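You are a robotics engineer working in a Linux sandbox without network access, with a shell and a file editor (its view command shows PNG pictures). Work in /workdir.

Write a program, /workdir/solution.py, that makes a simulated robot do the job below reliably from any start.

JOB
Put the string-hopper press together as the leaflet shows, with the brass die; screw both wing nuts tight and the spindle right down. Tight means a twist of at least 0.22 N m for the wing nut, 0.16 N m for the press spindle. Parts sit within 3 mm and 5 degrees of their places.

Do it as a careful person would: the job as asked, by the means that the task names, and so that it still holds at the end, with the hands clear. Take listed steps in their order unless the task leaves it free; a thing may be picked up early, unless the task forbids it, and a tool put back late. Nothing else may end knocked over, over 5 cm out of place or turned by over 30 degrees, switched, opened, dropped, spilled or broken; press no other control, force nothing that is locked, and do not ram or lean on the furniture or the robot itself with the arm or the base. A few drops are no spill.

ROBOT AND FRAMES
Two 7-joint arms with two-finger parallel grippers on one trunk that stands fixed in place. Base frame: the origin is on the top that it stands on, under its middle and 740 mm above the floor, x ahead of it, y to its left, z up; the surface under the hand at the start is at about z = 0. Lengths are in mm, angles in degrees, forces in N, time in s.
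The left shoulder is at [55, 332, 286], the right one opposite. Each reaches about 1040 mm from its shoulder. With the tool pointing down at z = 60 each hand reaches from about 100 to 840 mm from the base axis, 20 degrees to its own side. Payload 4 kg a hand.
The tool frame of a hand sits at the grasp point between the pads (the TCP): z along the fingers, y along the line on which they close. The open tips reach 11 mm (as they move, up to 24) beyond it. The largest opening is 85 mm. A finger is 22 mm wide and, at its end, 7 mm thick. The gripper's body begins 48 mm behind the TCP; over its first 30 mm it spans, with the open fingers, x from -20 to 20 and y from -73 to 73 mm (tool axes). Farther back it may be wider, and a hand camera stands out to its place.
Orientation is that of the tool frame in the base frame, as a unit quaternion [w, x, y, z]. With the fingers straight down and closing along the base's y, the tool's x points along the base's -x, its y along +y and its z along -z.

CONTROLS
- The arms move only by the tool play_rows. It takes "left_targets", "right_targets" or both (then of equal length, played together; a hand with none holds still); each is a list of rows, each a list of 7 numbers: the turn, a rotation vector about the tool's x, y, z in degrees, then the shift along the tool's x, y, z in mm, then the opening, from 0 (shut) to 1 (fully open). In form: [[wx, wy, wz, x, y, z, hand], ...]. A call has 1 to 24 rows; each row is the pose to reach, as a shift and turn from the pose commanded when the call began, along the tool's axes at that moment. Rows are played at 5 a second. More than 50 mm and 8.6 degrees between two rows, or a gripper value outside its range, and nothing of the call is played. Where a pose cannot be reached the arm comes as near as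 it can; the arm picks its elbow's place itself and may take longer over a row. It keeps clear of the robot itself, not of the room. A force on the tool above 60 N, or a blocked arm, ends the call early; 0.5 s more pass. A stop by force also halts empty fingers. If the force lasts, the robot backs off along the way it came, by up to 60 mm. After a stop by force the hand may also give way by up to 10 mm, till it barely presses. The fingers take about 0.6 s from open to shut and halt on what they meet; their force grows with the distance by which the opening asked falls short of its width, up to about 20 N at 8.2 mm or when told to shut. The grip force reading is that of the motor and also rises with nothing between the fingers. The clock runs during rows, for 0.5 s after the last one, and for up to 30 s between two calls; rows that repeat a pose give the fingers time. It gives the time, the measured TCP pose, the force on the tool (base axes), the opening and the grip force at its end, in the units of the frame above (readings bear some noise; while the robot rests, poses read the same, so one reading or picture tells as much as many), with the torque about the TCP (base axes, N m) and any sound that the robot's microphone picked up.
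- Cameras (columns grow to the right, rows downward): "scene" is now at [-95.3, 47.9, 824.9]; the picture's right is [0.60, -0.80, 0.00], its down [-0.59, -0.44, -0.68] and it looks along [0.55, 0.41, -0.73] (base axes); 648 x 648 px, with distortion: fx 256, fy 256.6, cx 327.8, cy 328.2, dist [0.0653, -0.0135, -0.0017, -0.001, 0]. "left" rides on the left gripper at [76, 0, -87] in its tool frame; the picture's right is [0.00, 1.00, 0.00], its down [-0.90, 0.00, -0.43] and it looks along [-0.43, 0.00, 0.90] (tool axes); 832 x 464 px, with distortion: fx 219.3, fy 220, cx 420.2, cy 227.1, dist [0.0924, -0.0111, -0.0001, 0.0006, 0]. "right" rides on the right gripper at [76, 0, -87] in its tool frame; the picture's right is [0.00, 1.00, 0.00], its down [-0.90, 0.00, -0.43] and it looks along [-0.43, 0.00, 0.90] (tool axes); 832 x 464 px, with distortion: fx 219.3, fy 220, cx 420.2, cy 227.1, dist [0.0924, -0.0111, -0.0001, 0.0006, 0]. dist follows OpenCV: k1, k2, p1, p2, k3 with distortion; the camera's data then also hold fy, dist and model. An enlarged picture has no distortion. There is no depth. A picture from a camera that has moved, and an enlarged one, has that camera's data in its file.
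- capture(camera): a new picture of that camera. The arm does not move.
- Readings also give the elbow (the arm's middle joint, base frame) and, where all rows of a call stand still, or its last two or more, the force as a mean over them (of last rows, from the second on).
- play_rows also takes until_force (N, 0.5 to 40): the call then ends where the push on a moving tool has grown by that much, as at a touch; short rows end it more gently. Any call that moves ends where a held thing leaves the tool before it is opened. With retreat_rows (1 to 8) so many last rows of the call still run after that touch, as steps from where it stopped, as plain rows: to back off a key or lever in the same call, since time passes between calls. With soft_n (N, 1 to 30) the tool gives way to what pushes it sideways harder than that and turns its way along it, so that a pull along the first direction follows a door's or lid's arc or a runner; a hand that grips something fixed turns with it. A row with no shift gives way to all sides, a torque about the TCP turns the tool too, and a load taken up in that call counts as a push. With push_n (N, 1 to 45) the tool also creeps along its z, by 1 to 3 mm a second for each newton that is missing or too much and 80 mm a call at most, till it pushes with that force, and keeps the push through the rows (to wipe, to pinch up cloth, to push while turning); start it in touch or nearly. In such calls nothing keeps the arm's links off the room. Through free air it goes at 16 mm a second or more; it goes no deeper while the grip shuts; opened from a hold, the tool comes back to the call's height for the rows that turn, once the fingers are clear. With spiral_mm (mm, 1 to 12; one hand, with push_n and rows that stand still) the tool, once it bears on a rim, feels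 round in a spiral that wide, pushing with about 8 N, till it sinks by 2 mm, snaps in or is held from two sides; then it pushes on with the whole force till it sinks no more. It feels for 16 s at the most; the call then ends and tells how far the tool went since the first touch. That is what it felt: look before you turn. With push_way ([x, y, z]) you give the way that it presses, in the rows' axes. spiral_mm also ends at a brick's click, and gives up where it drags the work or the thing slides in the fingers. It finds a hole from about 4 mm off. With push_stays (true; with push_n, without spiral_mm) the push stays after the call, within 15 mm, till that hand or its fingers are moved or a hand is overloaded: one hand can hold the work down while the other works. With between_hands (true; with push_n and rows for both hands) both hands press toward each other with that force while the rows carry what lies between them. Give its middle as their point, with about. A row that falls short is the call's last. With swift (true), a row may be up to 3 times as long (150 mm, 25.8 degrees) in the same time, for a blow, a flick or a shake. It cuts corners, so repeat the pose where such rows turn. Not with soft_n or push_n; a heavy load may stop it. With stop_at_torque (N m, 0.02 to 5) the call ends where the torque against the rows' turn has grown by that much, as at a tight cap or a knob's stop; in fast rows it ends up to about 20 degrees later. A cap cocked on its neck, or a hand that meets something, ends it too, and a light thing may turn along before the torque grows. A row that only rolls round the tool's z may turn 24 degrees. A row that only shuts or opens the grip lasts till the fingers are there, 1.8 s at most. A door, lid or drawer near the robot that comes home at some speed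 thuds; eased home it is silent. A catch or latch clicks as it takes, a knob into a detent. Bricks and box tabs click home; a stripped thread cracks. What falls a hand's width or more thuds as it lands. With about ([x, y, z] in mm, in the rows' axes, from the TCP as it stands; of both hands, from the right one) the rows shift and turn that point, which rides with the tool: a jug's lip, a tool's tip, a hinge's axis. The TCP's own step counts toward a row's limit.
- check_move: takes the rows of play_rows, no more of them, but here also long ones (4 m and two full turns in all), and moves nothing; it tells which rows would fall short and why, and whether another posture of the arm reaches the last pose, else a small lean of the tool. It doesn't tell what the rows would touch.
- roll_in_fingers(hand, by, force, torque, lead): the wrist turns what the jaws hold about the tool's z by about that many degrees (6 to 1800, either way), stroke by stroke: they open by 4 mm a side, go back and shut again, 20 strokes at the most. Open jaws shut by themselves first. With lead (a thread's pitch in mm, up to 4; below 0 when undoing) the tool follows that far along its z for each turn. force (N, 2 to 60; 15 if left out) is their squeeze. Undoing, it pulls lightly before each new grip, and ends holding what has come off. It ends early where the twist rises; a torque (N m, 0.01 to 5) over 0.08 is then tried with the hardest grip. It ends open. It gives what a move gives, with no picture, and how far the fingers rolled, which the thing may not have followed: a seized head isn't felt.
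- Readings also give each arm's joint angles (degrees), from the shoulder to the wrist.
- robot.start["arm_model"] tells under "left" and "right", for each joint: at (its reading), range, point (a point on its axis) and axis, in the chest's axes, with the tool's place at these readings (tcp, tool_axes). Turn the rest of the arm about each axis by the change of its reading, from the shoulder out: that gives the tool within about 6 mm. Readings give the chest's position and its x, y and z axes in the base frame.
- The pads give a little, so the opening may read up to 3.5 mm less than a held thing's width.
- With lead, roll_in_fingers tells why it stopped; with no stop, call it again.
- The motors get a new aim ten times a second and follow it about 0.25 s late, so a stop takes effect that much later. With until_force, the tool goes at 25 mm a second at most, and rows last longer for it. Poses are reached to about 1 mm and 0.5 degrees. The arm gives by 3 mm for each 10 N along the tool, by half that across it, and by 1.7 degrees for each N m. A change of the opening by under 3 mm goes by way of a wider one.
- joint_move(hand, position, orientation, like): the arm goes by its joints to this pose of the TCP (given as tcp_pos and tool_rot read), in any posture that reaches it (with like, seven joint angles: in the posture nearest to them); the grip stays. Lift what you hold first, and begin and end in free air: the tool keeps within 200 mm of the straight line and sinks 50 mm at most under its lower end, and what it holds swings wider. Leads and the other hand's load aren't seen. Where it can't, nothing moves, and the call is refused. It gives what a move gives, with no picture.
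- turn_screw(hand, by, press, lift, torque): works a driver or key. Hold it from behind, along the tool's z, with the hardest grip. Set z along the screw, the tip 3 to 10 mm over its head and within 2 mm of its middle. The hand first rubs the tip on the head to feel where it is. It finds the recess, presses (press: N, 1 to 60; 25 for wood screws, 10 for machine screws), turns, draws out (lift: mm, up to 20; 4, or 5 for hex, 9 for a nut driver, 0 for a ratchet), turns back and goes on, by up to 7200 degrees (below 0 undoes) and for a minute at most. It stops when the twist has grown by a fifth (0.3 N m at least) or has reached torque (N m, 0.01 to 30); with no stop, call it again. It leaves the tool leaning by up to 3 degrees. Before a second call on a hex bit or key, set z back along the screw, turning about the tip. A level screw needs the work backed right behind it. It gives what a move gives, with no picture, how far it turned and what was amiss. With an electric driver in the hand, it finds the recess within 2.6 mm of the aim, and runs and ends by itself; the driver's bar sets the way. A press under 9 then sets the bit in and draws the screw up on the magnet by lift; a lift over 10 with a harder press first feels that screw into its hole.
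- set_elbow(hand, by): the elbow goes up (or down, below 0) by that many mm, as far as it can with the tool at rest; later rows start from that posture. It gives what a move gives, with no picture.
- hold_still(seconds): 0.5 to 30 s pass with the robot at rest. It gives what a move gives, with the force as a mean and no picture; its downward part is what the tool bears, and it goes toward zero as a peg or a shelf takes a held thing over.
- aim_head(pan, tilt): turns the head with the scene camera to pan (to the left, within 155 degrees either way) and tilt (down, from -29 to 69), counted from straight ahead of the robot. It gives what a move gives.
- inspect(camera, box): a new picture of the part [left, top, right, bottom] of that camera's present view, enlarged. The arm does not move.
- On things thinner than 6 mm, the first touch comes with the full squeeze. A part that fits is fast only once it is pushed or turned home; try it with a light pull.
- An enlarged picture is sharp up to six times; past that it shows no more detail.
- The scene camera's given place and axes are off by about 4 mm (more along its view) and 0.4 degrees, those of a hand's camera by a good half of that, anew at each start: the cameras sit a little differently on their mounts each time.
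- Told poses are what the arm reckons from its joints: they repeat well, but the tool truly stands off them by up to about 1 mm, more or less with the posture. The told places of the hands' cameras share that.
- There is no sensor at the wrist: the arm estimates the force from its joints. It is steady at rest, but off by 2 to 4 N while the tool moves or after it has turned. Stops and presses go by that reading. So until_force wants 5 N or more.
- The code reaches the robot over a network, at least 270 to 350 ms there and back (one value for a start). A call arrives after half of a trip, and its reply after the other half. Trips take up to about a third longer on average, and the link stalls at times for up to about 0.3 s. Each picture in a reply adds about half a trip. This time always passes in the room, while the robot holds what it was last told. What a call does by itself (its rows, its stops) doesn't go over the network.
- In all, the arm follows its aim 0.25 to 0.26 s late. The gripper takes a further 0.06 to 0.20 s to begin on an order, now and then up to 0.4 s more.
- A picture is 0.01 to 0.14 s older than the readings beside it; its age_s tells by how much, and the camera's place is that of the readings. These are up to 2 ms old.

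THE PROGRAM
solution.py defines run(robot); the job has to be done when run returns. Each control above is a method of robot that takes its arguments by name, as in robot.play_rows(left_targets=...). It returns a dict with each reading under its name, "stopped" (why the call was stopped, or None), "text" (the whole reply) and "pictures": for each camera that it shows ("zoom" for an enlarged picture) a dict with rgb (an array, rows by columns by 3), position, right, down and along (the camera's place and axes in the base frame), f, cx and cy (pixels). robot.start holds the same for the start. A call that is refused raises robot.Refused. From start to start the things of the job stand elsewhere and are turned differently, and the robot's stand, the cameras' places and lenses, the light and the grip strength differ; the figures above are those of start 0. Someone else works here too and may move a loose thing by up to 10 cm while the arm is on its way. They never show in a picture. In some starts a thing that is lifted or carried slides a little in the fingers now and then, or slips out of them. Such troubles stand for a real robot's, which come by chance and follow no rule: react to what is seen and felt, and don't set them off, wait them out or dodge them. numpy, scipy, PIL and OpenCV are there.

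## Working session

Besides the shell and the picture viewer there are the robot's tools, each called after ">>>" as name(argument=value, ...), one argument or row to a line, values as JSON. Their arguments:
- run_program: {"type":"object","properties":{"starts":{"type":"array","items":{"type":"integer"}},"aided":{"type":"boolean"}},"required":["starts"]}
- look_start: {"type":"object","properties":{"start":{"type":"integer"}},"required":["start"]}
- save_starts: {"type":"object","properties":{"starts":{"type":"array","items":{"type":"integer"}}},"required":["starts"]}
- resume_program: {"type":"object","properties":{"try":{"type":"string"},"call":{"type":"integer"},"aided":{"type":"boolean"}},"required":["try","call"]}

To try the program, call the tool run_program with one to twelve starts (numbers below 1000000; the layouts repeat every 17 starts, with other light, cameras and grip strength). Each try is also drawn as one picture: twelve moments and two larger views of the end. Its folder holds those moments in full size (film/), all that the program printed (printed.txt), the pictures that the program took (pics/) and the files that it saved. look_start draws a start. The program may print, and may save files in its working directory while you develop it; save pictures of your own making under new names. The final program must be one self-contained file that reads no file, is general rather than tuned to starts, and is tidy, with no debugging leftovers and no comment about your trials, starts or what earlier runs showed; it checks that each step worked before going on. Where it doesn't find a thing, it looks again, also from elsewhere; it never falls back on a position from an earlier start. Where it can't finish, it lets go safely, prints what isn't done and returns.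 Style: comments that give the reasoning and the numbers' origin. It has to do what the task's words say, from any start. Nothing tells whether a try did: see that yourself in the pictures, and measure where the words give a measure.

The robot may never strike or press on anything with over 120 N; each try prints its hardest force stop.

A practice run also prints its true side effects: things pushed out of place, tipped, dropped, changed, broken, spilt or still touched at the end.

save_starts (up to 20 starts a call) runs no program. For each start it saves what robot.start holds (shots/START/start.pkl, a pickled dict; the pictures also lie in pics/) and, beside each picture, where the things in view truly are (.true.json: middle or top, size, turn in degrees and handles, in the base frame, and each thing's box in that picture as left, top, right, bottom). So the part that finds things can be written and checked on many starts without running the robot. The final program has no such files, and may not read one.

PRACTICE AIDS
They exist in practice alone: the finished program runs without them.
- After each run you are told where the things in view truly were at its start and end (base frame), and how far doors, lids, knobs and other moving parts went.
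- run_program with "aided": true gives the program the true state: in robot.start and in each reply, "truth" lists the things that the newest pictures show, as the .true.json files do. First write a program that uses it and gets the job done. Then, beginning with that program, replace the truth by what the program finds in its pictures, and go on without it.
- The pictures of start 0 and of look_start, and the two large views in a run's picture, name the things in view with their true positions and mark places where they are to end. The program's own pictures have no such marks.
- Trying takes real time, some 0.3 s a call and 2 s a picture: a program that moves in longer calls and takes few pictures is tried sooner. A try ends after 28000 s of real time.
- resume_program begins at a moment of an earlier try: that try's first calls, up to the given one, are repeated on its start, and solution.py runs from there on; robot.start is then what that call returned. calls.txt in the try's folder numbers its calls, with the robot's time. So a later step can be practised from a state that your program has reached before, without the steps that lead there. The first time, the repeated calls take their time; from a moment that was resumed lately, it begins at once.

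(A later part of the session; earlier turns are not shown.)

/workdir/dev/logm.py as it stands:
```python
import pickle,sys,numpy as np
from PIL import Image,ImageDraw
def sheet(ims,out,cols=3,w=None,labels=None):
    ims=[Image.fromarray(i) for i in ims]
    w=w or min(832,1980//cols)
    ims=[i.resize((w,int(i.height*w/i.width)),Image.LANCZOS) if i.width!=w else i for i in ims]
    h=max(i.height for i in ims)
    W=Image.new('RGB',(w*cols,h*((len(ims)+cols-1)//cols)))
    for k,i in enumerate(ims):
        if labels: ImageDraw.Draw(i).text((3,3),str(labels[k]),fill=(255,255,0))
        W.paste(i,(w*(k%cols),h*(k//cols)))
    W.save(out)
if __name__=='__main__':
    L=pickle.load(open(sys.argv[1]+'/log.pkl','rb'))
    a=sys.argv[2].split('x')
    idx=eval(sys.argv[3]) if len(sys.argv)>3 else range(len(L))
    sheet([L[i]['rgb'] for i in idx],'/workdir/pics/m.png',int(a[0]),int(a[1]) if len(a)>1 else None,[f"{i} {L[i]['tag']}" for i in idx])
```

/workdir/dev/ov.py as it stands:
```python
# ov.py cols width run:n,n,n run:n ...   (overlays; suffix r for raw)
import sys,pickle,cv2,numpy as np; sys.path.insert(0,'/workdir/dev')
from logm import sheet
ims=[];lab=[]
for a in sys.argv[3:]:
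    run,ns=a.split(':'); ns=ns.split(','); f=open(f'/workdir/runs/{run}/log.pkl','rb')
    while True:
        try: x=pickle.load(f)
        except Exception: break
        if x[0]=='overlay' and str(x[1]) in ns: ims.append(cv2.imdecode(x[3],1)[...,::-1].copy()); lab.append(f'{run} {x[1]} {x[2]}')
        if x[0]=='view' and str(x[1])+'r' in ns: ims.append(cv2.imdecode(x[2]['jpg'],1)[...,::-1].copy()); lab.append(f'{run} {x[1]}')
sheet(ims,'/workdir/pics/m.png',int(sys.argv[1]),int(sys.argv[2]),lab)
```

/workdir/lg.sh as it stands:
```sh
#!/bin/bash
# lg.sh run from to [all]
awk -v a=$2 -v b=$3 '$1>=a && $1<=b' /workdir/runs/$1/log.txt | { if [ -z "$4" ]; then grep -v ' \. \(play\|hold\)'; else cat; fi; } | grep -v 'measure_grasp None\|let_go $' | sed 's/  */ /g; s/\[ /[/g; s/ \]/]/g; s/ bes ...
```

```bash
cd /workdir; tail -3 solution.py; grep -n "PRINT" runs/036_start114/log.txt | cut -c1-170; cat runs/036_start114/printed.txt | tail -5 | cut -c1-200
```

```text
    builtins.print(' | '.join(_D.notes)[-900:],f'cpu {time.process_time()-t0:.0f} mem {resource.getrusage(0).ru_maxrss//1024}')
UNTIL=0; DROP=0
RESUME=None
78:  81  140.0   PRINT brass die: stopped in row 7 (left hand): the held thing left the tool; the commanded pose is now the measured one; trying again
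168: 154  245.1   PRINT piston: stopped in row 6 (left hand): the held thing left the tool; the commanded pose is now the measured one; trying again
203: 192  292.3   PRINT piston: stopped in row 7 (left hand): the held thing left the tool; the commanded pose is now the measured one; trying again
228: 218  326.0   PRINT piston: stopped in row 1 (left hand): the held thing left the tool; the commanded pose is now the measured one; trying again
303: 301  450.2   PRINT piston: stopped in row 7 (left hand): the held thing left the tool; the commanded pose is now the measured one; trying again
422: 416  617.4   PRINT bridge: stopped in row 7 (left hand): the held thing left the tool; the commanded pose is now the measured one; trying again
452: 447  662.3   PRINT bridge: stopped in row 1 (left hand): the held thing left the tool; the commanded pose is now the measured one; trying again
568: 582  887.5   PRINT bridge: it is not where it was; trying again
586: 600  915.7   PRINT bridge: it is not where it was; trying again
603: 617  941.7   PRINT bridge: it is not where it was; trying again
651: 671 1026.2   PRINT bridge: it is not where it was; trying again
689: 713 1095.1   PRINT bridge: it is not where it was; trying again
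717: 743 1140.4   PRINT bridge: it is not where it was; trying again
736: 762 1171.2   PRINT bridge: it is not where it was; trying again
755: 781 1201.0   PRINT bridge: it is not where it was; trying again
774: 800 1230.5   PRINT bridge: it is not where it was; trying again
804: 832 1282.4   PRINT bridge: it is not where it was; trying again
832: 859 1329.8   PRINT bridge: the fingers did not close on it; trying again
853: 880 1359.7   PRINT bridge: it is not where it was; trying again
898: 927 1440.0   PRINT bridge: the fingers did not close on it; trying again
932: 961 1498.2   PRINT bridge: the fingers did not close on it; trying again
949: 978 1521.9   PRINT bridge: it is not where it was; trying again
976:1004 1565.5   PRINT bridge: the fingers did not close on it; trying again
1039:1075 1673.9   PRINT bridge: it is not where it was; trying again
1077:1117 1734.8   PRINT bridge: it is not where it was; trying again
1081:1119 1740.8 PRINT Stopped: the bridge would not go into its place
1085:1122 1745.8 PRINT Not done: bridge, wing nut, wing nut, spindle
ool; the commanded pose is now the measured one | [582] bridge: it is not where it was | [600] bridge: it is not where it was | [617] bridge: it is not where it was | [671] bridge: it is not where it 
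```

```bash
cd /workdir; cat src/e_finding.py src/d_views.py
```

```text
# ---------------------------------------------------------------------------------------------
# Finding a part: its colours tell roughly where it lies, its edges tell exactly.
# ---------------------------------------------------------------------------------------------

# match: the share of the part's visible edges that the picture confirms; seen: the share of its
# edges that nothing else covers; proof: the mm of edge confirmed beyond what chance gives.
Sighting = namedtuple("Sighting", "pose match seen proof")
CHANCE_MATCH = 0.25  # what a wrong pose reaches once it has been fitted
MOSTLY_SEEN = 0.6  # with less of a part in sight, too many other things look like it

TRIAL_MOVES = np.vstack([np.zeros(6), np.random.default_rng(0).normal(size=(1200, 6))])


def credited(fit, factor, match=0.0):
    """What is expected or usual needs less to be believed."""
    return fit._replace(proof=factor * fit.proof, match=fit.match + match)


def best_proven(fits):
    return max(fits, key=lambda fit: fit.proof)


def covered(points, eye, others):
    """Whether any of the others, shapes with their poses, hides each point from the eye."""
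    hidden = np.zeros(len(points), bool)
    for shape, pose in others:
        hidden |= shape.hides(apply(inverse(pose), points), apply(inverse(pose), eye))
    return hidden


def visible_edges(shape, pose, view, others):
    """The shape's edges that the view can show, and their share of those that face it."""
    eye = apply(inverse(pose), view.eye)
    edges = shape.edges(eye)
    facing = edges[~shape.hides(edges[:, :3], eye)]
    edges = facing[view.shows(apply(pose, facing[:, :3]))]
    edges = edges[~covered(apply(pose, edges[:, :3]), view.eye, others)]
    return edges, len(edges) / max(len(facing), 1)


def best_move(effects, offsets, weights, so_far, spread, noise):
    """The move, counted in standard deviations, that lays most edges on edges of the picture.
    effects: by how many pixels each of its six parts shifts each edge. Near edges are easily
    taken for one another, so many moves are tried and the best few are followed up."""
    def nearness(gaps, blur):
        return weights * np.exp(-0.5 * (gaps / blur) ** 2)

    trials = spread * TRIAL_MOVES
    shifts = np.float32(trials @ effects.T)
    blur = max(2 * noise, 0.2 * shifts.std())
    table = nearness(offsets - blur / 2 * np.arange(-30, 31, dtype=np.float32)[:, None, None], blur)
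    rows = np.clip(shifts * (2 / blur) + 30.5, 0, 60).astype(int)
    moves = trials[np.argsort(-np.take_along_axis(table.max(2), rows, 0).sum(1))[:8]]
    worth = 30 / len(effects) / noise ** 2  # errors of neighbouring edge points go together
    for width in np.geomspace(blur, 1.5 * noise, 6):
        pulls = nearness(offsets - (moves @ effects.T)[..., None], width)
        aims = offsets[np.arange(len(offsets)), pulls.argmax(2)]
        weighed = worth * pulls.max(2)[:, None, :] * effects.T
        moves = np.linalg.solve(weighed @ effects + np.eye(6),
                                weighed @ aims[..., None] - so_far[:, None])[..., 0]
    matches = nearness(offsets - (moves @ effects.T)[..., None], 2 * noise).max(2)
    best = np.argmax(matches.mean(1) - 0.003 * length(so_far + moves) ** 2)
    return moves[best], matches[best]


def fitted(shape, guess, view, doubt, others=(), frame=None):
    """The pose near the guess at which the shape's edges lie on those in the view. doubt: the
    guess's standard deviations along and about the axes of the frame. others: shapes with their
    poses, which may cover it."""
    frame = shift(*apply(guess, shape.middle)) if frame is None else frame
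    noise = np.hypot(0.4, 0.12 / view.mm_a_pixel(place_of(frame)))  # of the picture, of the model

    def after(move):
        change = shift(*(move * doubt)[:3]) @ turn(*(move * doubt)[3:])
        return frame @ change @ inverse(frame) @ guess

    pose, so_far = guess, np.zeros(6)
    for spread in (1.0, 0.3, 0.05):
        edges, seen = visible_edges(shape, pose, view, others)
        if len(edges) < 20:
            return Sighting(guess, 0.0, 0.0, 0.0)
        points, along = np.hsplit(moved_edges(pose, edges), 2)
        pixels = view.pixels(points)
        normals = unit(view.pixels(points + 0.1 * along) - pixels) @ [[0, 1], [-1, 0]]
        effects = np.transpose([100 * np.sum(
            (view.pixels(apply(after(so_far + nudge), edges[:, :3])) - pixels) * normals, 1)
            for nudge in np.eye(6) / 100])
        reach = int(min(90, 5 + 4 * noise + 2.5 * spread * np.median(length(effects))))
        move, matches = best_move(effects, *view.edges_across(pixels, normals, reach),
                                  so_far, spread, noise)
        so_far = so_far + move
        pose = after(so_far)
    sizes = shape.step * length(np.cross(along, unit(points - view.eye)))
    # Any long lines match the sides of a long thing, so edges of every direction have to agree.
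    by_direction = sizes * (along_circle(1, 0, 0.3)[:, :2] @ normals.T) ** 2
    weakest = np.min(by_direction @ matches / by_direction.sum(1))
    match = min(sizes @ matches / sizes.sum(), weakest + 0.2)
    return Sighting(pose, match, seen, sizes.sum() * (match - CHANCE_MATCH))


def refitted(shape, pose, view, doubt, doubt_if_moved, others=(), frame=None):
    """As fitted, for a thing that is taken to have moved only if that matches clearly better."""
    stayed = fitted(shape, pose, view, doubt, others, frame)
    went = fitted(shape, pose, view, doubt_if_moved, others, frame)
    clearly_better = went.match > stayed.match + 0.12 and went.proof > max(stayed.proof, 25)
    return went if clearly_better else stayed


def spread_out(points, count):
    """So many of the points, each as far as can be from those before it."""
    chosen, gaps = [], length(points - points.mean(0))
    for _ in range(count):
        chosen.append(points[gaps.argmax()])
        gaps = np.minimum(gaps, length(points - chosen[-1]))
    return np.array(chosen)


ALL_WAYS = spread_out(unit(TRIAL_MOVES[1:, :3]), 50)


@cache
def colour_probes(shape):
    """The shape's main colour, points on that, and the facets of a hull a little outside it."""
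    colour = max(HUES, key=list(shape.materials).count)
    skin = shape.skin[shape.materials == colour]
    hull = ConvexHull(skin[(skin @ ALL_WAYS.T).argmax(0)] + (2 + shape.radius / 15) * ALL_WAYS)
    return colour, spread_out(skin, 48)[::-1], hull.points[hull.simplices], hull.equations[:, :3]


def coloured_middle(shape):
    return colour_probes(shape)[1].mean(0)


def guesses(shape, rest, view, around, reach, others=()):
    """Poses in which the shape would explain a patch of its colour, each with a score up to 1,
    the best first. rest: its pose at the origin, which is tried at all places and headings."""
    colour, inside, facets, normals = colour_probes(shape)
    outside, sizes = facets.mean(1), length(np.ptp(facets, axis=1))

    def likeness(places, points):
        seen = (np.float32(apply(view.projection, places))[:, None]
                + np.float32(points @ view.projection[:, :3].T))
        return sampled(view.likeness[colour], seen[..., :2] / np.maximum(seen[..., 2:], 1))

    middle = apply(rest, coloured_middle(shape))
    line = np.arange(-reach, reach + 1, min(3 + shape.radius / 20, reach / 6))
    places = np.stack(np.meshgrid(line + around[0], line + around[1], 0.0), -1).reshape(-1, 3)
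    places = places[view.shows(places + middle[2] * Z)]
    places = places[likeness(places, along_circle(15, middle[2], 10)[:, :3]).max(1) > 0]
    places = places[~covered(places + middle[2] * Z, view.eye,
                             [other for other in others if colour_probes(other[0])[0] == colour])]
    poses, scores = [], []
    headings = shape.period if abs(rest[2, 2]) > 0.999 else 360
    for angle in np.arange(0, headings or 1, 8 if shape.radius > 60 else 15):
        pose = turn(z=angle) @ shift(*-middle[:2]) @ rest
        some = places[likeness(places, apply(pose, inside[:10])).mean(1) > -0.3]
        # Of the points outside, those count that lie beside the shape as the camera sees it.
        beside = sizes * np.maximum(0.4 - abs(unit(view.eye - some) @ pose[:3, :3] @ normals.T), 0)
        score = (likeness(some, apply(pose, inside)).mean(1)
                 - np.sum(beside * likeness(some, apply(pose, outside)), 1) / beside.sum(1)) / 2
        best = np.argsort(-score)[:60 if headings else 600]
        poses += [shift(*place) @ pose for place in some[best]]
        scores += list(score[best])
    order = np.argsort(scores)[::-1]
    return np.reshape(poses, (-1, 4, 4))[order], np.array(scores)[order]


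def distinct(shape, poses, mm, degrees=180.0):
    """The numbers of the poses that differ from all earlier ones by so much."""
    middles, left = poses[:, :3] @ [*shape.middle, 1], np.arange(len(poses))
    while len(left):
        first = left[0]
        yield first
        alike = poses[left, :3, 2] @ poses[first, :3, 2]
        if shape.period:
            alike = np.minimum(alike, np.abs(poses[left, :3, 0] @ poses[first, :3, 0]))
        left = left[(length(middles[left] - middles[first]) > mm)
                    | (alike < np.cos(np.radians(degrees)) - 1e-6)]


def sightings(shape, rest, view, point, others):
    """Fits of the shape, resting like this, to what the view shows toward the point."""
    height = apply(rest, coloured_middle(shape))[2]
    around = view.eye + (point - view.eye) * (height - view.eye[2]) / (point[2] - view.eye[2])
    poses, scores = guesses(shape, rest, view, around, 15 + shape.radius / 6)
    aside, on_end = 2 + shape.radius / 30, abs(rest[2, 2]) > 0.999  # what lies may lie unevenly
    doubt = [aside, aside, 0.7, 0.3, 0.3, 5] if on_end else [aside, aside, 2, 6, 6, 6]
    fits = [fitted(shape, poses[i], view, doubt, others)
            for i in itertools.islice(distinct(shape, poses[scores > 0.15], 15, 20), 3)]
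    # A fit to a like thing of another size ends in the air or in the table.
    return [fit for fit in fits if abs(shape.foot(fit.pose) - shape.foot(rest)) < 5]


def leaning_sightings(shape, pose, rest, view, others):
    """Fits round a poor one: the thing may lean on something, or rest otherwise than thought."""
    turned = turn(z=heading(pose[:, 0])) @ rest
    rested = shift(*apply(pose, shape.middle) - apply(turned, shape.middle)) @ turned
    starts = [rested @ shift(shape.radius * along) for along in (0, -0.12, 0.12, -0.24, 0.24)]
    fits = [fitted(shape, start, view, [3, 3, 4, 7, 7, 5], others) for start in (pose, *starts)]
    return [fit for fit in fits if fit.seen > MOSTLY_SEEN
            and abs(shape.foot(fit.pose) - shape.foot(pose)) < 2 + shape.radius / 8]


# ---------------------------------------------------------------------------------------------
# Pictures.
# ---------------------------------------------------------------------------------------------

FAINT_EDGE = 0.025  # change of the tones a pixel; about three times what the grain makes
# Each material's hue as measured in pictures, and how far light and gloss take it either way.
HUES = {"red": (5, 30), "wood": (47, 21), "brass": (71, 22)}


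def told_camera(picture):
    pose = shift(*picture["position"])
    pose[:3, :3] = np.transpose([picture["right"], picture["down"], picture["along"]])
    return pose


def lens_of(picture):
    return np.array([[picture["f"], 0, picture["cx"]],
                     [0, picture.get("fy", picture["f"]), picture["cy"]], [0, 0, 1]])


def sampled(image, pixels):
    """The image's values at an array of pixels; 0 outside of it."""
    flat = pixels.reshape(-1, 2).astype(np.float32)
    block = np.pad(flat, ((0, -len(flat) % 256 or 256), (0, 0))).reshape(-1, 256, 2)
    values = cv2.remap(image, block, None, cv2.INTER_LINEAR).reshape(-1, *image.shape[2:])
    return values[:len(flat)].reshape(*pixels.shape[:-1], *image.shape[2:])


class View:
    """A picture freed of distortion, with its camera's pose. covers: the corners of boxes in
    front of the camera, whose part of the picture is of no use."""

    def __init__(self, picture, pose, covers=()):
        self.pose, self.eye, self.lens = pose, place_of(pose), lens_of(picture)
        self.projection = self.lens @ inverse(pose)[:3]
        self.rgb = picture["rgb"]
        usable = np.full(self.rgb.shape[:2], 255, np.uint8)
        if "dist" in picture:
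            self.rgb, usable = (cv2.undistort(image, self.lens, np.array(picture["dist"], float))
                                for image in (self.rgb, usable))
        for corners in covers:
            cv2.fillConvexPoly(usable, cv2.convexHull(self.pixels(corners).astype(np.int32)), 0)
        self.usable = cv2.erode(usable, np.ones((7, 7)), borderValue=0)

    def pixels(self, points):
        seen = apply(self.projection, points)
        return seen[..., :2] / np.maximum(seen[..., 2:], 1.0)

    def shows(self, points):
        return (sampled(self.usable, self.pixels(points)) == 255) & (
            (points - self.eye) @ self.pose[:3, 2] > 1)

    def rays(self, pixels):
        """Directions through the pixels, each one unit long along the camera's axis."""
        flat = np.concatenate([pixels, np.ones_like(pixels[..., :1])], -1)
        return flat @ np.linalg.inv(self.projection[:, :3]).T

    def mm_a_pixel(self, point):
        return (point - self.eye) @ self.pose[:3, 2] / self.lens[0, 0]

    def tones(self):
        """Logarithms of the colours, so that a contrast counts the same in shade and light."""
        return cv2.GaussianBlur(np.log(self.rgb + np.float32(8)), (0, 0), 0.9)

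    @cached_property
    def slopes(self):
        """The products xx, xy and yy of the picture's gradient, summed over the colours."""
        tones, total = self.tones(), np.ones((1, 3))
        x, y = (cv2.Scharr(tones, -1, *order, scale=1 / 32) for order in ((1, 0), (0, 1)))
        return cv2.merge([cv2.transform(a * b, total) for a, b in ((x, x), (x, y), (y, y))])

    @cached_property
    def likeness(self):
        """How much each pixel looks like each coloured material: from -1 to 1, 0 where unknown."""
        # Between the ratios red to green and green to blue, each material lies on a ray of its
        # own that starts at the table's grey.
        red, green, blue = cv2.split(self.tones())
        strength, hue = cv2.cartToPolar(red - green + 0.01, green - blue - 0.12,
                                        angleInDegrees=True)
        coloured = np.clip((strength - 0.13) / 0.15, 0, 1)  # less may be the camera's colour cast
        return {name: (2 * coloured * np.clip((half - abs(wrapped(hue - ray))) / 8, 0, 1) - 1)
                * (self.usable > 0) for name, (ray, half) in HUES.items()}

    def edges_across(self, pixels, normals, reach):
        """The offsets and weights of the five clearest edges that run across each normal."""
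        steps = np.arange(-reach - 1, reach + 2, dtype=np.float32)
        xx, xy, yy = sampled(self.slopes, pixels[:, None] + steps[:, None] * normals[:, None]).T
        x, y = np.float32(normals.T)
        across = (xx * x * x + 2 * xy * x * y + yy * y * y).T
        steep = np.sqrt(np.maximum(across, 0))
        before, here, after = steep[:, :-2], steep[:, 1:-1], steep[:, 2:]
        square = (across > 0.9 * (xx + yy).T)[:, 1:-1]  # to the normal, within 18 degrees
        weights = np.where(square & (here >= before) & (here > after),
                           here ** 2 / (here ** 2 + FAINT_EDGE ** 2), 0)
        offsets = steps[1:-1] + np.clip(
            (after - before) / (2 * np.abs(2 * here - before - after) + 1e-6), -0.5, 0.5)
        clearest = np.argpartition(-weights, 4, axis=1)[:, :5]
        return np.take_along_axis(offsets, clearest, 1), np.take_along_axis(weights, clearest, 1)
```

```bash
cd /workdir; ./lg.sh 036_start114 395 720 | cut -c1-190 | grep -v "change_to\|checkpoint"
```

```text
 398 591.7 search piston
 400 593.0 recognise -> piston True [404.2 510.6 70.7] h-16.4 l0.7 m0.69 s0.66 p162 n32 | true [402. 511. 105.] y17.0 t0 err [1.9 -0.4 2.]
 402 593.0 next_move -> left w26 c0.0 [450.3 326.3 25.6] h50.6 l179.7 => [402.5 511.2 195.1] h-46.6 l180.0 True
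 402 593.0 pick bridge w26 [450.3 326.3 25.6] h50.6 l179.7
 407 602.0 recognise -> bridge True [449.8 326.3 -1.4] h50.4 l0.4 m0.72 s1.00 p331 n14 | true [450. 326. 11.] y-130.0 t0 err [-0.2 0.2 -1.1]
 410 606.0 recognise -> bridge True [449.7 326.3 -1.] h50.3 l0.4 m0.70 s1.00 p306 n14 | true [450. 326. 11.] y-130.0 t0 err [-0.2 0.3 -0.7]
 412 611.3 put bridge
 413 611.3 next_move -> left w26 c0.0 [449.4 325.6 25.8] h50.6 l179.7 => [402. 511.6 195.1] h-46.4 l179.8 True
 413 611.3 insert bridge
 416 617.4 PRINT bridge: stopped in row 7 (left hand): the held thing left the tool; the commanded pose is now the measured one; trying again
 416 617.4 recover 
 419 621.6 search bridge
 421 622.9 recognise -> bridge False [484.8 391.4 22.1] h-143.8 l90.7 m0.61 s0.99 p250 n37 | true [474. 397. 13.] y-144.0 t90 err [4.3 3.3 9.]
 423 622.9 recognise -> bridge True [480.2 387.9 12.5] h-143.8 l91.2 m0.83 s1.00 p396 n12 | true [474. 397. 13.] y-144.0 t90 err [-0.3 -0.3 -0.7]
 427 622.9 next_move -> left w16 c3 [454. 379. 29.] h36.2 l178.3 => [485.3 674.2 112.] h-123.7 l90.0 False
 427 622.9 pick bridge w16 [454. 379. 29.] h36.2 l178.3
 432 635.9 recognise -> bridge True [480.2 388.7 11.4] h-143.9 l89.0 m0.79 s1.00 p403 n14 | true [474. 397. 13.] y-144.0 t90 err [-0.3 0.6 -1.4]
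 435 640.4 recognise -> bridge True [480.2 388.9 11.4] h-143.7 l89.0 m0.82 s1.00 p251 n14 | true [474. 397. 13.] y-144.0 t90 err [-0.6 1.4 -1.3]
 437 645.7 put bridge
 440 645.7 next_move -> left w16 c3 [454.7 379.3 29.] h36.3 l179.2 => [485.1 674.5 112.3] h2.3 l89.7 False
 447 662.3 PRINT bridge: stopped in row 1 (left hand): the held thing left the tool; the commanded pose is now the measured one; trying again
 447 662.3 recover 
 450 666.3 search bridge
 452 667.6 recognise -> bridge False [505.8 470.4 0.] h0.0 l0.0 m0.00 s0.00 p0 n1 | true [469. 512. 28.] y129.0 t90 err [36.8 -41.6 -17.]
 454 667.6 recognise -> bridge False [1134.9 276.3 13.1] h2.0 l98.1 m0.28 s1.00 p12 n24 | true [469. 512. 28.] y129.0 t90 err [666.2 -246.6 -16.4]
 455 667.6 recognise -> bridge False [958.7 159.2 24.2] h-1.1 l177.8 m0.22 s1.00 p-13 n24 | true [469. 512. 28.] y129.0 t90 err [489.4 -352.4 -14.8]
 456 667.6 recognise -> bridge False [829. -0.1 11.3] h-30.5 l83.2 m0.16 s1.00 p-39 n4 | true [469. 512. 28.] y129.0 t90 err [354.5 -521.4 -15.4]
 463 684.6 recognise -> bridge False [484. 488.7 26.2] h129.5 l82.1 m0.43 s1.00 p118 n37 | true [469. 512. 28.] y129.0 t90 err [23.5 -16.4 -0.2]
 465 684.6 recognise -> bridge False [594.3 248.8 14.4] h39.3 l98.3 m0.41 s0.66 p70 n24 | true [469. 512. 28.] y129.0 t90 err [132. -271.8 -15.2]
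 466 684.6 recognise -> bridge False [430.5 419. 14.6] h-137.2 l4.9 m0.26 s0.79 p11 n36 | true [469. 512. 28.] y129.0 t90 err [-38.6 -92.1 -2.4]
 467 684.6 recognise -> bridge False [577.7 234.3 17.6] h47.2 l105.3 m0.28 s0.73 p15 n12 | true [469. 512. 28.] y129.0 t90 err [116.5 -284.9 -13.3]
 468 684.6 recognise -> bridge False [343.4 324.4 86.9] h-13.7 l93.4 m0.36 s0.61 p33 n12 | true [469. 512. 28.] y129.0 t90 err [-133.2 -195.5 58.2]
 469 684.6 recognise -> bridge False [339.5 583.8 86.2] h133.3 l88.0 m0.29 s0.56 p9 n24 | true [469. 512. 28.] y129.0 t90 err [-139.8 67.9 58.6]
 475 705.3 recognise -> bridge False [510.6 478.1 28.] h-51.4 l89.7 m0.35 s1.00 p65 n25 | true [469. 512. 28.] y129.0 t90 err [33. -40.8 0.1]
 477 705.3 recognise -> bridge False [482.4 510.9 26.] h-50.2 l85.7 m0.56 s0.90 p190 n36 | true [469. 512. 28.] y129.0 t90 err [4.9 -8.1 -1.2]
 478 705.3 recognise -> bridge False [587.1 303.4 88.1] h63.3 l96.1 m0.28 s1.00 p11 n12 | true [469. 512. 28.] y129.0 t90 err [110.6 -216.7 59.]
 479 705.3 recognise -> bridge False [552.2 276.6 13.2] h-133.7 l171.7 m0.41 s1.00 p105 n24 | true [469. 512. 28.] y129.0 t90 err [84.6 -234.6 -25.7]
 480 705.3 recognise -> bridge False [410.8 601.8 27.7] h-50.8 l89.4 m0.30 s0.98 p25 n24 | true [469. 512. 28.] y129.0 t90 err [-66.7 82.8 -0.2]
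 481 705.3 recognise -> bridge False [668.5 403.9 87.3] h-163.1 l94.2 m0.29 s0.83 p12 n12 | true [469. 512. 28.] y129.0 t90 err [210.3 -110. 58.4]
 487 724.2 recognise -> bridge False [468.8 514.5 14.7] h-53.0 l11.2 m0.28 s0.90 p21 n31 | true [469. 512. 28.] y129.0 t90 err [1.9 2.9 -2.5]
 489 724.2 recognise -> bridge False [521.5 178.9 14.2] h44.8 l96.9 m0.30 s1.00 p27 n24 | true [469. 512. 28.] y129.0 t90 err [60.1 -340.9 -15.1]
 490 724.2 recognise -> bridge False [522.2 265.5 10.9] h47.2 l77.9 m0.33 s0.98 p47 n12 | true [469. 512. 28.] y129.0 t90 err [61. -253.9 -14.8]
 491 724.2 recognise -> bridge False [530.4 274.2 10.8] h46.5 l77.9 m0.27 s0.99 p12 n12 | true [469. 512. 28.] y129.0 t90 err [69.2 -245.1 -14.9]
 492 724.2 recognise -> bridge False [480.9 479.2 13.9] h126.6 l90.2 m0.28 s0.79 p21 n24 | true [469. 512. 28.] y129.0 t90 err [20.8 -26.2 -14.1]
 493 724.2 recognise -> bridge False [391.1 417.4 13.5] h18.2 l0.0 m0.23 s0.90 p-11 n24 | true [469. 512. 28.] y129.0 t90 err [-77.9 -94.6 -3.5]
 499 742.6 recognise -> bridge False [493.3 499.1 26.] h-52.8 l88.8 m0.29 s0.96 p23 n25 | true [469. 512. 28.] y129.0 t90 err [15.6 -19.6 -1.8]
 501 742.6 recognise -> bridge False [575.3 309.8 87.] h-177.6 l94.6 m0.20 s0.97 p-28 n12 | true [469. 512. 28.] y129.0 t90 err [110.1 -212.5 58.1]
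 502 742.6 recognise -> bridge False [553.4 276.3 15.5] h46.7 l102.2 m0.30 s1.00 p31 n12 | true [469. 512. 28.] y129.0 t90 err [92.2 -243.1 -14.8]
 503 742.6 recognise -> bridge False [679.1 413. 84.] h-37.3 l82.8 m0.22 s0.96 p-15 n12 | true [469. 512. 28.] y129.0 t90 err [214.9 -108.8 57.3]
 504 742.6 recognise -> bridge False [483.9 485.6 26.7] h127.9 l91.1 m0.31 s1.00 p49 n24 | true [469. 512. 28.] y129.0 t90 err [23.6 -19.6 -1.5]
 505 742.6 recognise -> bridge False [299.9 538.3 14.2] h-143.7 l93.0 m0.21 s0.51 p-13 n24 | true [469. 512. 28.] y129.0 t90 err [-175.7 35.1 -14.4]
 510 759.8 recognise -> bridge False [471.6 501.2 28.3] h127.8 l90.8 m0.31 s1.00 p47 n25 | true [469. 512. 28.] y129.0 t90 err [11.3 -4.1 0.2]
 512 759.8 recognise -> bridge False [519. 178.9 14.7] h48.7 l94.7 m0.23 s1.00 p-10 n12 | true [469. 512. 28.] y129.0 t90 err [58.3 -340.3 -14.2]
 513 759.8 recognise -> bridge False [566.5 289.2 3.1] h-132.0 l6.3 m0.30 s1.00 p39 n18 | true [469. 512. 28.] y129.0 t90 err [96.4 -222.5 -14.]
 514 759.8 recognise -> bridge False [547.2 267.2 -0.4] h-133.5 l0.3 m0.28 s1.00 p25 n18 | true [469. 512. 28.] y129.0 t90 err [78.3 -244.8 -17.4]
 515 759.8 recognise -> bridge False [785.9 365.3 83.8] h-113.6 l85.0 m0.19 s0.99 p-34 n11 | true [469. 512. 28.] y129.0 t90 err [320. -157.2 56.8]
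 516 759.8 recognise -> bridge False [507.8 444.1 12.3] h120.6 l90.8 m0.24 s0.98 p-10 n12 | true [469. 512. 28.] y129.0 t90 err [48.2 -62.3 -15.8]
 522 777.2 recognise -> bridge False [486.4 508.7 25.3] h-51.9 l89.8 m0.61 s0.94 p182 n37 | true [469. 512. 28.] y129.0 t90 err [8.8 -10.1 -2.7]
 524 777.2 recognise -> bridge False [443.7 552.7 101.7] h-167.6 l99.9 m0.46 s1.00 p151 n36 | true [469. 512. 28.] y129.0 t90 err [-16.9 47.5 71.8]
 525 777.2 recognise -> bridge False [488.4 506.5 25.8] h-52.3 l89.7 m0.55 s0.96 p149 n36 | true [469. 512. 28.] y129.0 t90 err [10.7 -12.3 -2.1]
 526 777.2 recognise -> bridge False [612.5 220.4 22.1] h-57.6 l171.7 m0.39 s1.00 p63 n24 | true [469. 512. 28.] y129.0 t90 err [142.1 -292.3 -16.8]
 527 777.2 recognise -> bridge False [658. 169. 9.8] h-58.5 l82.5 m0.29 s1.00 p17 n12 | true [469. 512. 28.] y129.0 t90 err [179.7 -348.7 -16.7]
 528 777.2 recognise -> bridge False [617.1 465.5 88.5] h-111.8 l99.9 m0.13 s0.97 p-73 n12 | true [469. 512. 28.] y129.0 t90 err [157.1 -40.5 58.6]
 534 799.2 recognise -> bridge False [477.4 466.9 22.1] h-136.6 l180.0 m0.29 s0.37 p9 n25 | true [469. 512. 28.] y129.0 t90 err [8.4 -45.1 -16.9]
 536 799.2 recognise -> bridge False [562.9 287.2 0.] h46.6 l0.1 m0.31 s0.75 p42 n12 | true [469. 512. 28.] y129.0 t90 err [93.9 -224.9 -17.]
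 537 799.2 recognise -> bridge False [522.2 236.8 -1.5] h-132.6 l8.5 m0.39 s1.00 p123 n18 | true [469. 512. 28.] y129.0 t90 err [51.9 -274.3 -18.6]
 538 799.2 recognise -> bridge False [377.3 542.1 88.5] h63.0 l96.8 m0.51 s0.89 p79 n36 | true [469. 512. 28.] y129.0 t90 err [-99.6 22.6 59.2]
 539 799.2 recognise -> bridge False [456.7 545.8 26.1] h-49.6 l90.9 m0.31 s0.47 p22 n36 | true [469. 512. 28.] y129.0 t90 err [-20.7 26.7 -2.1]
 540 799.2 recognise -> bridge False [496.6 440.3 13.1] h167.3 l90.2 m0.39 s0.34 p37 n36 | true [469. 512. 28.] y129.0 t90 err [30. -61. -14.9]
 546 823.4 recognise -> bridge False [508.7 437.3 97.] h19.4 l79.8 m0.39 s0.99 p91 n25 | true [469. 512. 28.] y129.0 t90 err [48.2 -68. 70.9]
 548 823.4 recognise -> bridge False [520.9 237.5 14.4] h46.6 l95.8 m0.40 s1.00 p111 n12 | true [469. 512. 28.] y129.0 t90 err [59.9 -282. -14.7]
 549 823.4 recognise -> bridge False [453.7 553.4 14.6] h-51.7 l96.8 m0.36 s0.65 p46 n24 | true [469. 512. 28.] y129.0 t90 err [-23.8 34.5 -14.7]
 550 823.4 recognise -> bridge False [565.2 282.5 -0.2] h46.9 l0.1 m0.26 s1.00 p13 n12 | true [469. 512. 28.] y129.0 t90 err [96.3 -229.6 -17.2]
 551 823.4 recognise -> bridge False [474.6 522.9 20.5] h-50.5 l88.9 m0.52 s0.84 p153 n36 | true [469. 512. 28.] y129.0 t90 err [-2.9 3.9 -7.3]
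 552 823.4 recognise -> bridge False [396.5 596.3 13.3] h129.9 l88.3 m0.21 s0.74 p-16 n24 | true [469. 512. 28.] y129.0 t90 err [-64.1 91.3 -14.4]
 559 847.0 recognise -> bridge False [475.4 515.9 36.5] h-50.3 l177.7 m0.39 s1.00 p93 n37 | true [469. 512. 28.] y129.0 t90 err [6.9 3.9 -2.4]
 561 847.0 recognise -> bridge False [508.9 228. 14.1] h47.9 l98.9 m0.34 s0.71 p39 n12 | true [469. 512. 28.] y129.0 t90 err [48. -291.3 -15.6]
 562 847.0 recognise -> bridge False [336.1 567.3 37.3] h-136.6 l177.5 m0.35 s0.88 p54 n36 | true [469. 512. 28.] y129.0 t90 err [-133.3 55.1 -1.7]
 563 847.0 recognise -> bridge False [436.4 490.3 83.4] h-170.0 l79.2 m0.17 s0.17 p-7 n24 | true [469. 512. 28.] y129.0 t90 err [-43.4 -22.8 57.5]
 564 847.0 recognise -> bridge False [585.3 217.6 22.] h-133.6 l171.5 m0.21 s1.00 p-29 n24 | true [469. 512. 28.] y129.0 t90 err [117.4 -295.6 -16.9]
 565 847.0 recognise -> bridge False [485.3 483.4 26.] h126.2 l91.5 m0.33 s1.00 p57 n30 | true [469. 512. 28.] y129.0 t90 err [25.2 -22. -2.3]
 571 870.5 recognise -> bridge True [466.3 509.3 26.4] h129.2 l89.4 m0.59 s1.00 p213 n37 | true [469. 512. 28.] y129.0 t90 err [5.3 4.5 -0.5]
 575 870.5 next_move -> left w25 c5 [496.7 534.1 39.7] h39.2 l150.6 => [493.4 680.3 39.4] h-45.0 l120.0 False
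 575 870.5 pick bridge w25 [496.7 534.1 39.7] h39.2 l150.6
 582 887.5 recognise -> bridge False [465.1 508.5 27.7] h128.5 l91.1 m0.41 s1.00 p138 n38 | true [469. 512. 28.] y129.0 t90 err [4.7 3.3 -0.5]
 582 887.5 PRINT bridge: it is not where it was; trying again
 582 887.5 recover 
 584 893.4 search bridge
 591 902.9 recognise -> bridge True [465.5 508.9 26.7] h129.2 l89.3 m0.66 s1.00 p269 n37 | true [469. 512. 28.] y129.0 t90 err [5. 3.8 -1.1]
 595 902.9 next_move -> left w25 c5 [495.9 533.7 40.1] h39.2 l150.7 => [493.4 680.3 39.4] h-45.0 l120.0 False
 595 902.9 pick bridge w25 [495.9 533.7 40.1] h39.2 l150.7
 600 915.7 recognise -> bridge False [466. 508.8 27.] h126.8 l87.9 m0.43 s1.00 p151 n38 | true [469. 512. 28.] y129.0 t90 err [5.8 3.4 -0.6]
 600 915.7 PRINT bridge: it is not where it was; trying again
 600 915.7 recover 
 602 921.5 search bridge
 608 929.2 recognise -> bridge True [464.9 508.9 25.7] h129.2 l89.1 m0.64 s1.00 p278 n37 | true [469. 512. 28.] y129.0 t90 err [4.4 3.9 -2.1]
 612 929.2 next_move -> left w25 c5 [495.4 533.6 39.3] h39.4 l150.9 => [493.4 680.3 39.4] h-45.0 l120.0 False
 612 929.2 pick bridge w25 [495.4 533.6 39.3] h39.4 l150.9
 617 941.7 recognise -> bridge False [466.2 508.8 26.8] h126.2 l87.6 m0.41 s1.00 p136 n38 | true [469. 512. 28.] y129.0 t90 err [6.1 3.3 -0.7]
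 617 941.7 PRINT bridge: it is not where it was; trying again
 617 941.7 recover 
 619 947.1 search bridge
 625 954.2 recognise -> bridge False [465. 508.6 27.4] h129.0 l90.3 m0.50 s1.00 p191 n37 | true [469. 512. 28.] y129.0 t90 err [4.5 3.5 -0.7]
 627 954.2 recognise -> bridge False [515.1 173.1 26.] h-134.6 l176.9 m0.23 s0.84 p-10 n24 | true [469. 512. 28.] y129.0 t90 err [46.2 -339.5 -13.]
 628 954.2 recognise -> bridge False [539.6 280.3 10.4] h48.6 l82.2 m0.34 s1.00 p51 n12 | true [469. 512. 28.] y129.0 t90 err [78.7 -239. -16.2]
 629 954.2 recognise -> bridge False [541.8 262.4 0.] h46.7 l0.2 m0.23 s1.00 p-12 n12 | true [469. 512. 28.] y129.0 t90 err [72.8 -249.7 -17.]
 630 954.2 recognise -> bridge False [468.9 439.7 100.5] h12.8 l93.9 m0.29 s0.81 p22 n24 | true [469. 512. 28.] y129.0 t90 err [-6.6 -63.5 71.8]
 631 954.2 recognise -> bridge False [685.9 427.9 84.1] h-74.5 l80.2 m0.18 s1.00 p-28 n12 | true [469. 512. 28.] y129.0 t90 err [221.1 -94.1 58.]
 637 972.0 recognise -> bridge False [466. 509. 28.7] h128.7 l90.8 m0.48 s1.00 p169 n37 | true [469. 512. 28.] y129.0 t90 err [5.6 3.9 0.5]
 639 972.0 recognise -> bridge False [541. 156.5 24.1] h-127.5 l161.8 m0.20 s1.00 p-31 n24 | true [469. 512. 28.] y129.0 t90 err [75.2 -356.9 -14.4]
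 640 972.0 recognise -> bridge False [571.6 282.2 -2.6] h-136.7 l19.5 m0.28 s0.99 p31 n18 | true [469. 512. 28.] y129.0 t90 err [100.6 -226.7 -20.3]
 641 972.0 recognise -> bridge False [440.3 512.8 102.4] h78.5 l97.1 m0.28 s0.57 p8 n36 | true [469. 512. 28.] y129.0 t90 err [-34.5 -8.4 73.]
 642 972.0 recognise -> bridge False [734. 354.8 12.9] h132.3 l91.2 m0.29 s1.00 p27 n12 | true [469. 512. 28.] y129.0 t90 err [273.1 -149.8 -15.3]
 643 972.0 recognise -> bridge False [545.4 157.8 21.4] h-131.3 l157.5 m0.19 s1.00 p-40 n24 | true [469. 512. 28.] y129.0 t90 err [79.7 -356.7 -16.7]
 649 993.3 recognise -> bridge False [465.2 508.6 27.2] h128.9 l90.0 m0.52 s1.00 p216 n37 | true [469. 512. 28.] y129.0 t90 err [4.7 3.5 -0.8]
 651 993.3 recognise -> bridge False [519.4 171.5 25.5] h-133.1 l174.6 m0.26 s0.91 p5 n24 | true [469. 512. 28.] y129.0 t90 err [49.7 -339.8 -13.5]
 652 993.3 recognise -> bridge False [561.8 283. 0.1] h-134.6 l2.9 m0.30 s1.00 p41 n18 | true [469. 512. 28.] y129.0 t90 err [93.1 -228.5 -16.9]
 653 993.3 recognise -> bridge False [517.5 235.2 -0.1] h-135.8 l8.1 m0.30 s0.88 p35 n18 | true [469. 512. 28.] y129.0 t90 err [48.4 -275.2 -17.2]
 654 993.3 recognise -> bridge False [792.7 369.2 84.6] h-83.6 l82.4 m0.16 s1.00 p-44 n12 | true [469. 512. 28.] y129.0 t90 err [320.3 -153.2 58.1]
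 655 993.3 recognise -> bridge False [515.3 434.4 11.2] h130.8 l89.3 m0.25 s0.87 p-2 n12 | true [469. 512. 28.] y129.0 t90 err [54.7 -70.4 -16.7]
 661 1012.0 recognise -> bridge True [466.3 508.6 26.7] h129.2 l90.1 m0.62 s1.00 p232 n37 | true [469. 512. 28.] y129.0 t90 err [5.8 3.5 -1.3]
 665 1012.0 next_move -> left w25 c5 [496.9 533.5 39.6] h39.3 l149.9 => [493.4 680.3 39.4] h-45.0 l120.0 False
 665 1012.0 pick bridge w25 [496.9 533.5 39.6] h39.3 l149.9
 671 1026.2 recognise -> bridge False [466.4 508.9 26.9] h126.3 l87.2 m0.43 s1.00 p152 n38 | true [469. 512. 28.] y129.0 t90 err [6.2 3.4 -0.5]
 671 1026.2 PRINT bridge: it is not where it was; trying again
 671 1026.2 recover 
 673 1031.8 search bridge
 679 1038.6 recognise -> bridge False [465.9 509. 28.5] h128.9 l90.4 m0.49 s1.00 p178 n37 | true [469. 512. 28.] y129.0 t90 err [5.5 3.9 0.4]
 681 1038.6 recognise -> bridge False [559.1 165.5 22.1] h-133.2 l180.0 m0.18 s1.00 p-44 n24 | true [469. 512. 28.] y129.0 t90 err [90.1 -346.5 -16.9]
 682 1038.6 recognise -> bridge False [556.6 266.8 -2.7] h-132.2 l14.5 m0.28 s1.00 p26 n18 | true [469. 512. 28.] y129.0 t90 err [85.4 -243.5 -20.1]
 683 1038.6 recognise -> bridge False [444. 429. 12.5] h-93.3 l6.1 m0.29 s0.52 p17 n36 | true [469. 512. 28.] y129.0 t90 err [-24.9 -81.8 -4.6]
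 684 1038.6 recognise -> bridge False [310. 537.2 25.8] h-136.6 l85.3 m0.32 s0.89 p44 n24 | true [469. 512. 28.] y129.0 t90 err [-166.5 33.2 -1.3]
 685 1038.6 recognise -> bridge False [607.7 195.5 4.7] h-64.3 l12.0 m0.21 s1.00 p-24 n18 | true [469. 512. 28.] y129.0 t90 err [140.7 -315.4 -12.5]
 691 1060.0 recognise -> bridge False [465.4 508.5 27.8] h129.1 l90.4 m0.52 s1.00 p210 n37 | true [469. 512. 28.] y129.0 t90 err [5. 3.5 -0.2]
 693 1060.0 recognise -> bridge False [519.2 178.6 14.7] h48.7 l95.6 m0.23 s1.00 p-12 n12 | true [469. 512. 28.] y129.0 t90 err [58.4 -340.6 -14.4]
 694 1060.0 recognise -> bridge False [544.6 284.5 9.4] h48.0 l79.4 m0.30 s1.00 p28 n12 | true [469. 512. 28.] y129.0 t90 err [83.6 -234.8 -16.5]
 695 1060.0 recognise -> bridge False [549.1 269.1 -0.1] h46.7 l0.0 m0.26 s1.00 p12 n12 | true [469. 512. 28.] y129.0 t90 err [80.1 -242.9 -17.1]
 696 1060.0 recognise -> bridge False [510.9 439.1 14.1] h125.6 l93.7 m0.26 s0.92 p4 n12 | true [469. 512. 28.] y129.0 t90 err [50.8 -66.5 -14.6]
 697 1060.0 recognise -> bridge False [450.9 420.7 27.6] h-136.9 l95.1 m0.32 s0.57 p21 n24 | true [469. 512. 28.] y129.0 t90 err [-25.6 -83.3 -1.3]
 703 1080.0 recognise -> bridge True [466.2 508.8 26.9] h129.2 l90.0 m0.61 s1.00 p225 n37 | true [469. 512. 28.] y129.0 t90 err [5.7 3.7 -1.1]
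 707 1080.0 next_move -> left w25 c5 [496.8 533.7 39.8] h39.2 l150.0 => [493.4 680.3 39.4] h-45.0 l120.0 False
 707 1080.0 pick bridge w25 [496.8 533.7 39.8] h39.2 l150.0
 713 1095.1 recognise -> bridge False [466. 508.7 26.7] h125.8 l87.5 m0.43 s1.00 p157 n38 | true [469. 512. 28.] y129.0 t90 err [5.9 3.1 -0.8]
 713 1095.1 PRINT bridge: it is not where it was; trying again
 713 1095.1 recover 
 715 1100.8 search bridge
```

```bash
cd /workdir; python3 dev/ov.py 3 620 036_start114:571,582,591,608,625,649; cat src/c_parts.py | sed -n 1,80p
```

```text
# ---------------------------------------------------------------------------------------------
# The press and the gripper. All sizes are measured in enlarged pictures from several sides.
# z runs up from each part's foot.
# ---------------------------------------------------------------------------------------------

STUD = 72.0  # from the middle of the press to each stud
PLATE_TOP = 13.5
BOTH_SIDES = np.array([np.eye(4), turn(z=180)])

STAND = Shape("stand", [
    Slab("red", rectangle(-100, 100, -70, 70, 25), 0, PLATE_TOP),
    Turned("red", [(22, 58), (36, 58), (36, 72), (31.6, 72), (29.6, 70), (29.6, 66), (22, 66)]),
    *(solid for side in BOTH_SIDES for solid in (
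        Slab("red", rectangle(34, 64, -10, 10), 59, 65, side),
        Turned("red", [(0, 13), (13.5, 13), (11, 66.5), (9.5, 68), (0, 68)], side @ shift(STUD)),
        Turned("steel", [(0, 67), (7.5, 67), (7.5, 169), (4, 169), (4, 192.3), (3, 194), (0, 194)],
               side @ shift(STUD))))])
DIE = Shape("brass die", [
    Turned("brass", [(0, 0), (27.8, 0), (29, 1.2), (29, 16), (27.35, 16), (26.1, 14.85),
                     (26.1, 3), (0, 3)])], period=0)
BARREL = Shape("barrel", [
    Turned("brass", [(22.6, 0), (25.5, 0), (25.5, 56), (23.8, 56), (22.6, 54.9)])], period=0)
PISTON = Shape("piston", [
    Turned("wood", [(0, 0), (20.5, 0), (22, 1.5), (22, 14), (20, 16), (12, 16), (12, 70), (0, 70)]),
    Turned("brass", [(0, 70), (12, 70), (12, 71), (11, 72), (0, 72)])], period=0)
BRIDGE = Shape("bridge", [
    Slab("red", rectangle(-86, 86, -13, 13), 0, 16),
    Turned("brass", [(7.4, 15.9), (12.5, 15.9), (12.5, 22), (9.2, 22), (7.4, 20.2)]),
    *(Turned("red", [(0, 0), (4.6, 0), (4.6, 16), (0, 16)], side @ shift(STUD))  # the holes' rims
      for side in BOTH_SIDES)])
BRIDGE_SEAT = shift(z=169)
STAND_AND_BRIDGE = Shape("stand", STAND.solids + [moved(s, BRIDGE_SEAT) for s in BRIDGE.solids])
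NUT = Shape("wing nut", [
    Turned("brass", [(4.3, 0), (9.5, 0), (9.5, 12), (4.3, 12)]),
    *(Slab("brass", rectangle(-5.1, 5.1, -10.5, 10.5, 4.8), -1.95, 1.95,
           side @ shift(13.85, 0, 14.45) @ turn(y=18) @ turn(x=90)) for side in BOTH_SIDES)])
SPINDLE = Shape("spindle", [
    Turned("steel", [(0, 0), (4.4, 0), (6.7, 3), (6.7, 48), (12, 48), (12, 53.4), (7, 53.4),
                     (7, 81), (0, 81)]),
    Turned("wood", [(0, -45), (7, -45), (9, -43), (9, 43), (7, 45), (0, 45)],
           shift(z=81) @ turn(y=90))], step=3.0)

HAND_CAMERA = (76, 0, -87)  # about where it is told to be, in the tool frame
# The fully open pads, each a rubber face on a plate, in the tool frame.
PAD_OUTLINE = rectangle(-11, 11, -26, 11.5)[:2] + rectangle(-11, 11, -26, 11.5, 4.7)[12:]
OPEN_PADS = Shape("pads", [
    Slab("black", PAD_OUTLINE, inner, outer, side @ turn(x=90))
    for side in BOTH_SIDES for inner, outer in ((42.7, 44.25), (44.25, 49.3))])


def tips_ahead(width):
    """How far the finger tips reach beyond the TCP, from 11 mm when open to some 25 when shut:
    the fingers swing on links of 57 mm."""
    return np.sqrt(57.15 ** 2 - (width / 2 - 5.4) ** 2) - 31.9


def hand_boxes(width):
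    """Boxes round the hand (lowest and highest corner, tool frame). The two pads come first;
    the first ten boxes are those in front of the hand's camera."""
    y, tip = width / 2, tips_ahead(width)
    finger = [((-11, y, tip - 37.5), (11, y + 7, tip)),
              ((-8, y + 7, tip - 42), (8, y + 14, tip - 6)),
              ((-19.5, min(y + 2, y / 3 + 7), -53), (19.5, y + 13, tip - 38.5)),
              ((-14, y, -53), (14, max(y + 32, y / 2 + 50), tip - 44.5))]
    fingers = [np.sort(np.array(box) * [1, side, 1], axis=0) for box in finger for side in (1, -1)]
    links_palm_and_wrist = [((-x, -y, back), (x, y, front)) for x, y, back, front in (
        (14, max(66, y + 32), -89, -53), (20, 42, -98, -53), (15, 20, -53, -46),
        (37.5, 14, -360, -97), (28, 28, -360, -97), (14, 37.5, -360, -97))]
    cameras = [((-54, -16, -119), (-28, 16, -80)), ((36, -14, -125), (62, 14, -99)),
               ((61, -14, -114), (96, 14, -80)), ((36, -46, -166), (73, 46, -127))]
    return np.array(fingers + links_palm_and_wrist + cameras)


def corners_of(boxes):
    highest = np.array(list(itertools.product((False, True), repeat=3)))
    return np.where(highest, boxes[..., 1:, :], boxes[..., :1, :])
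```

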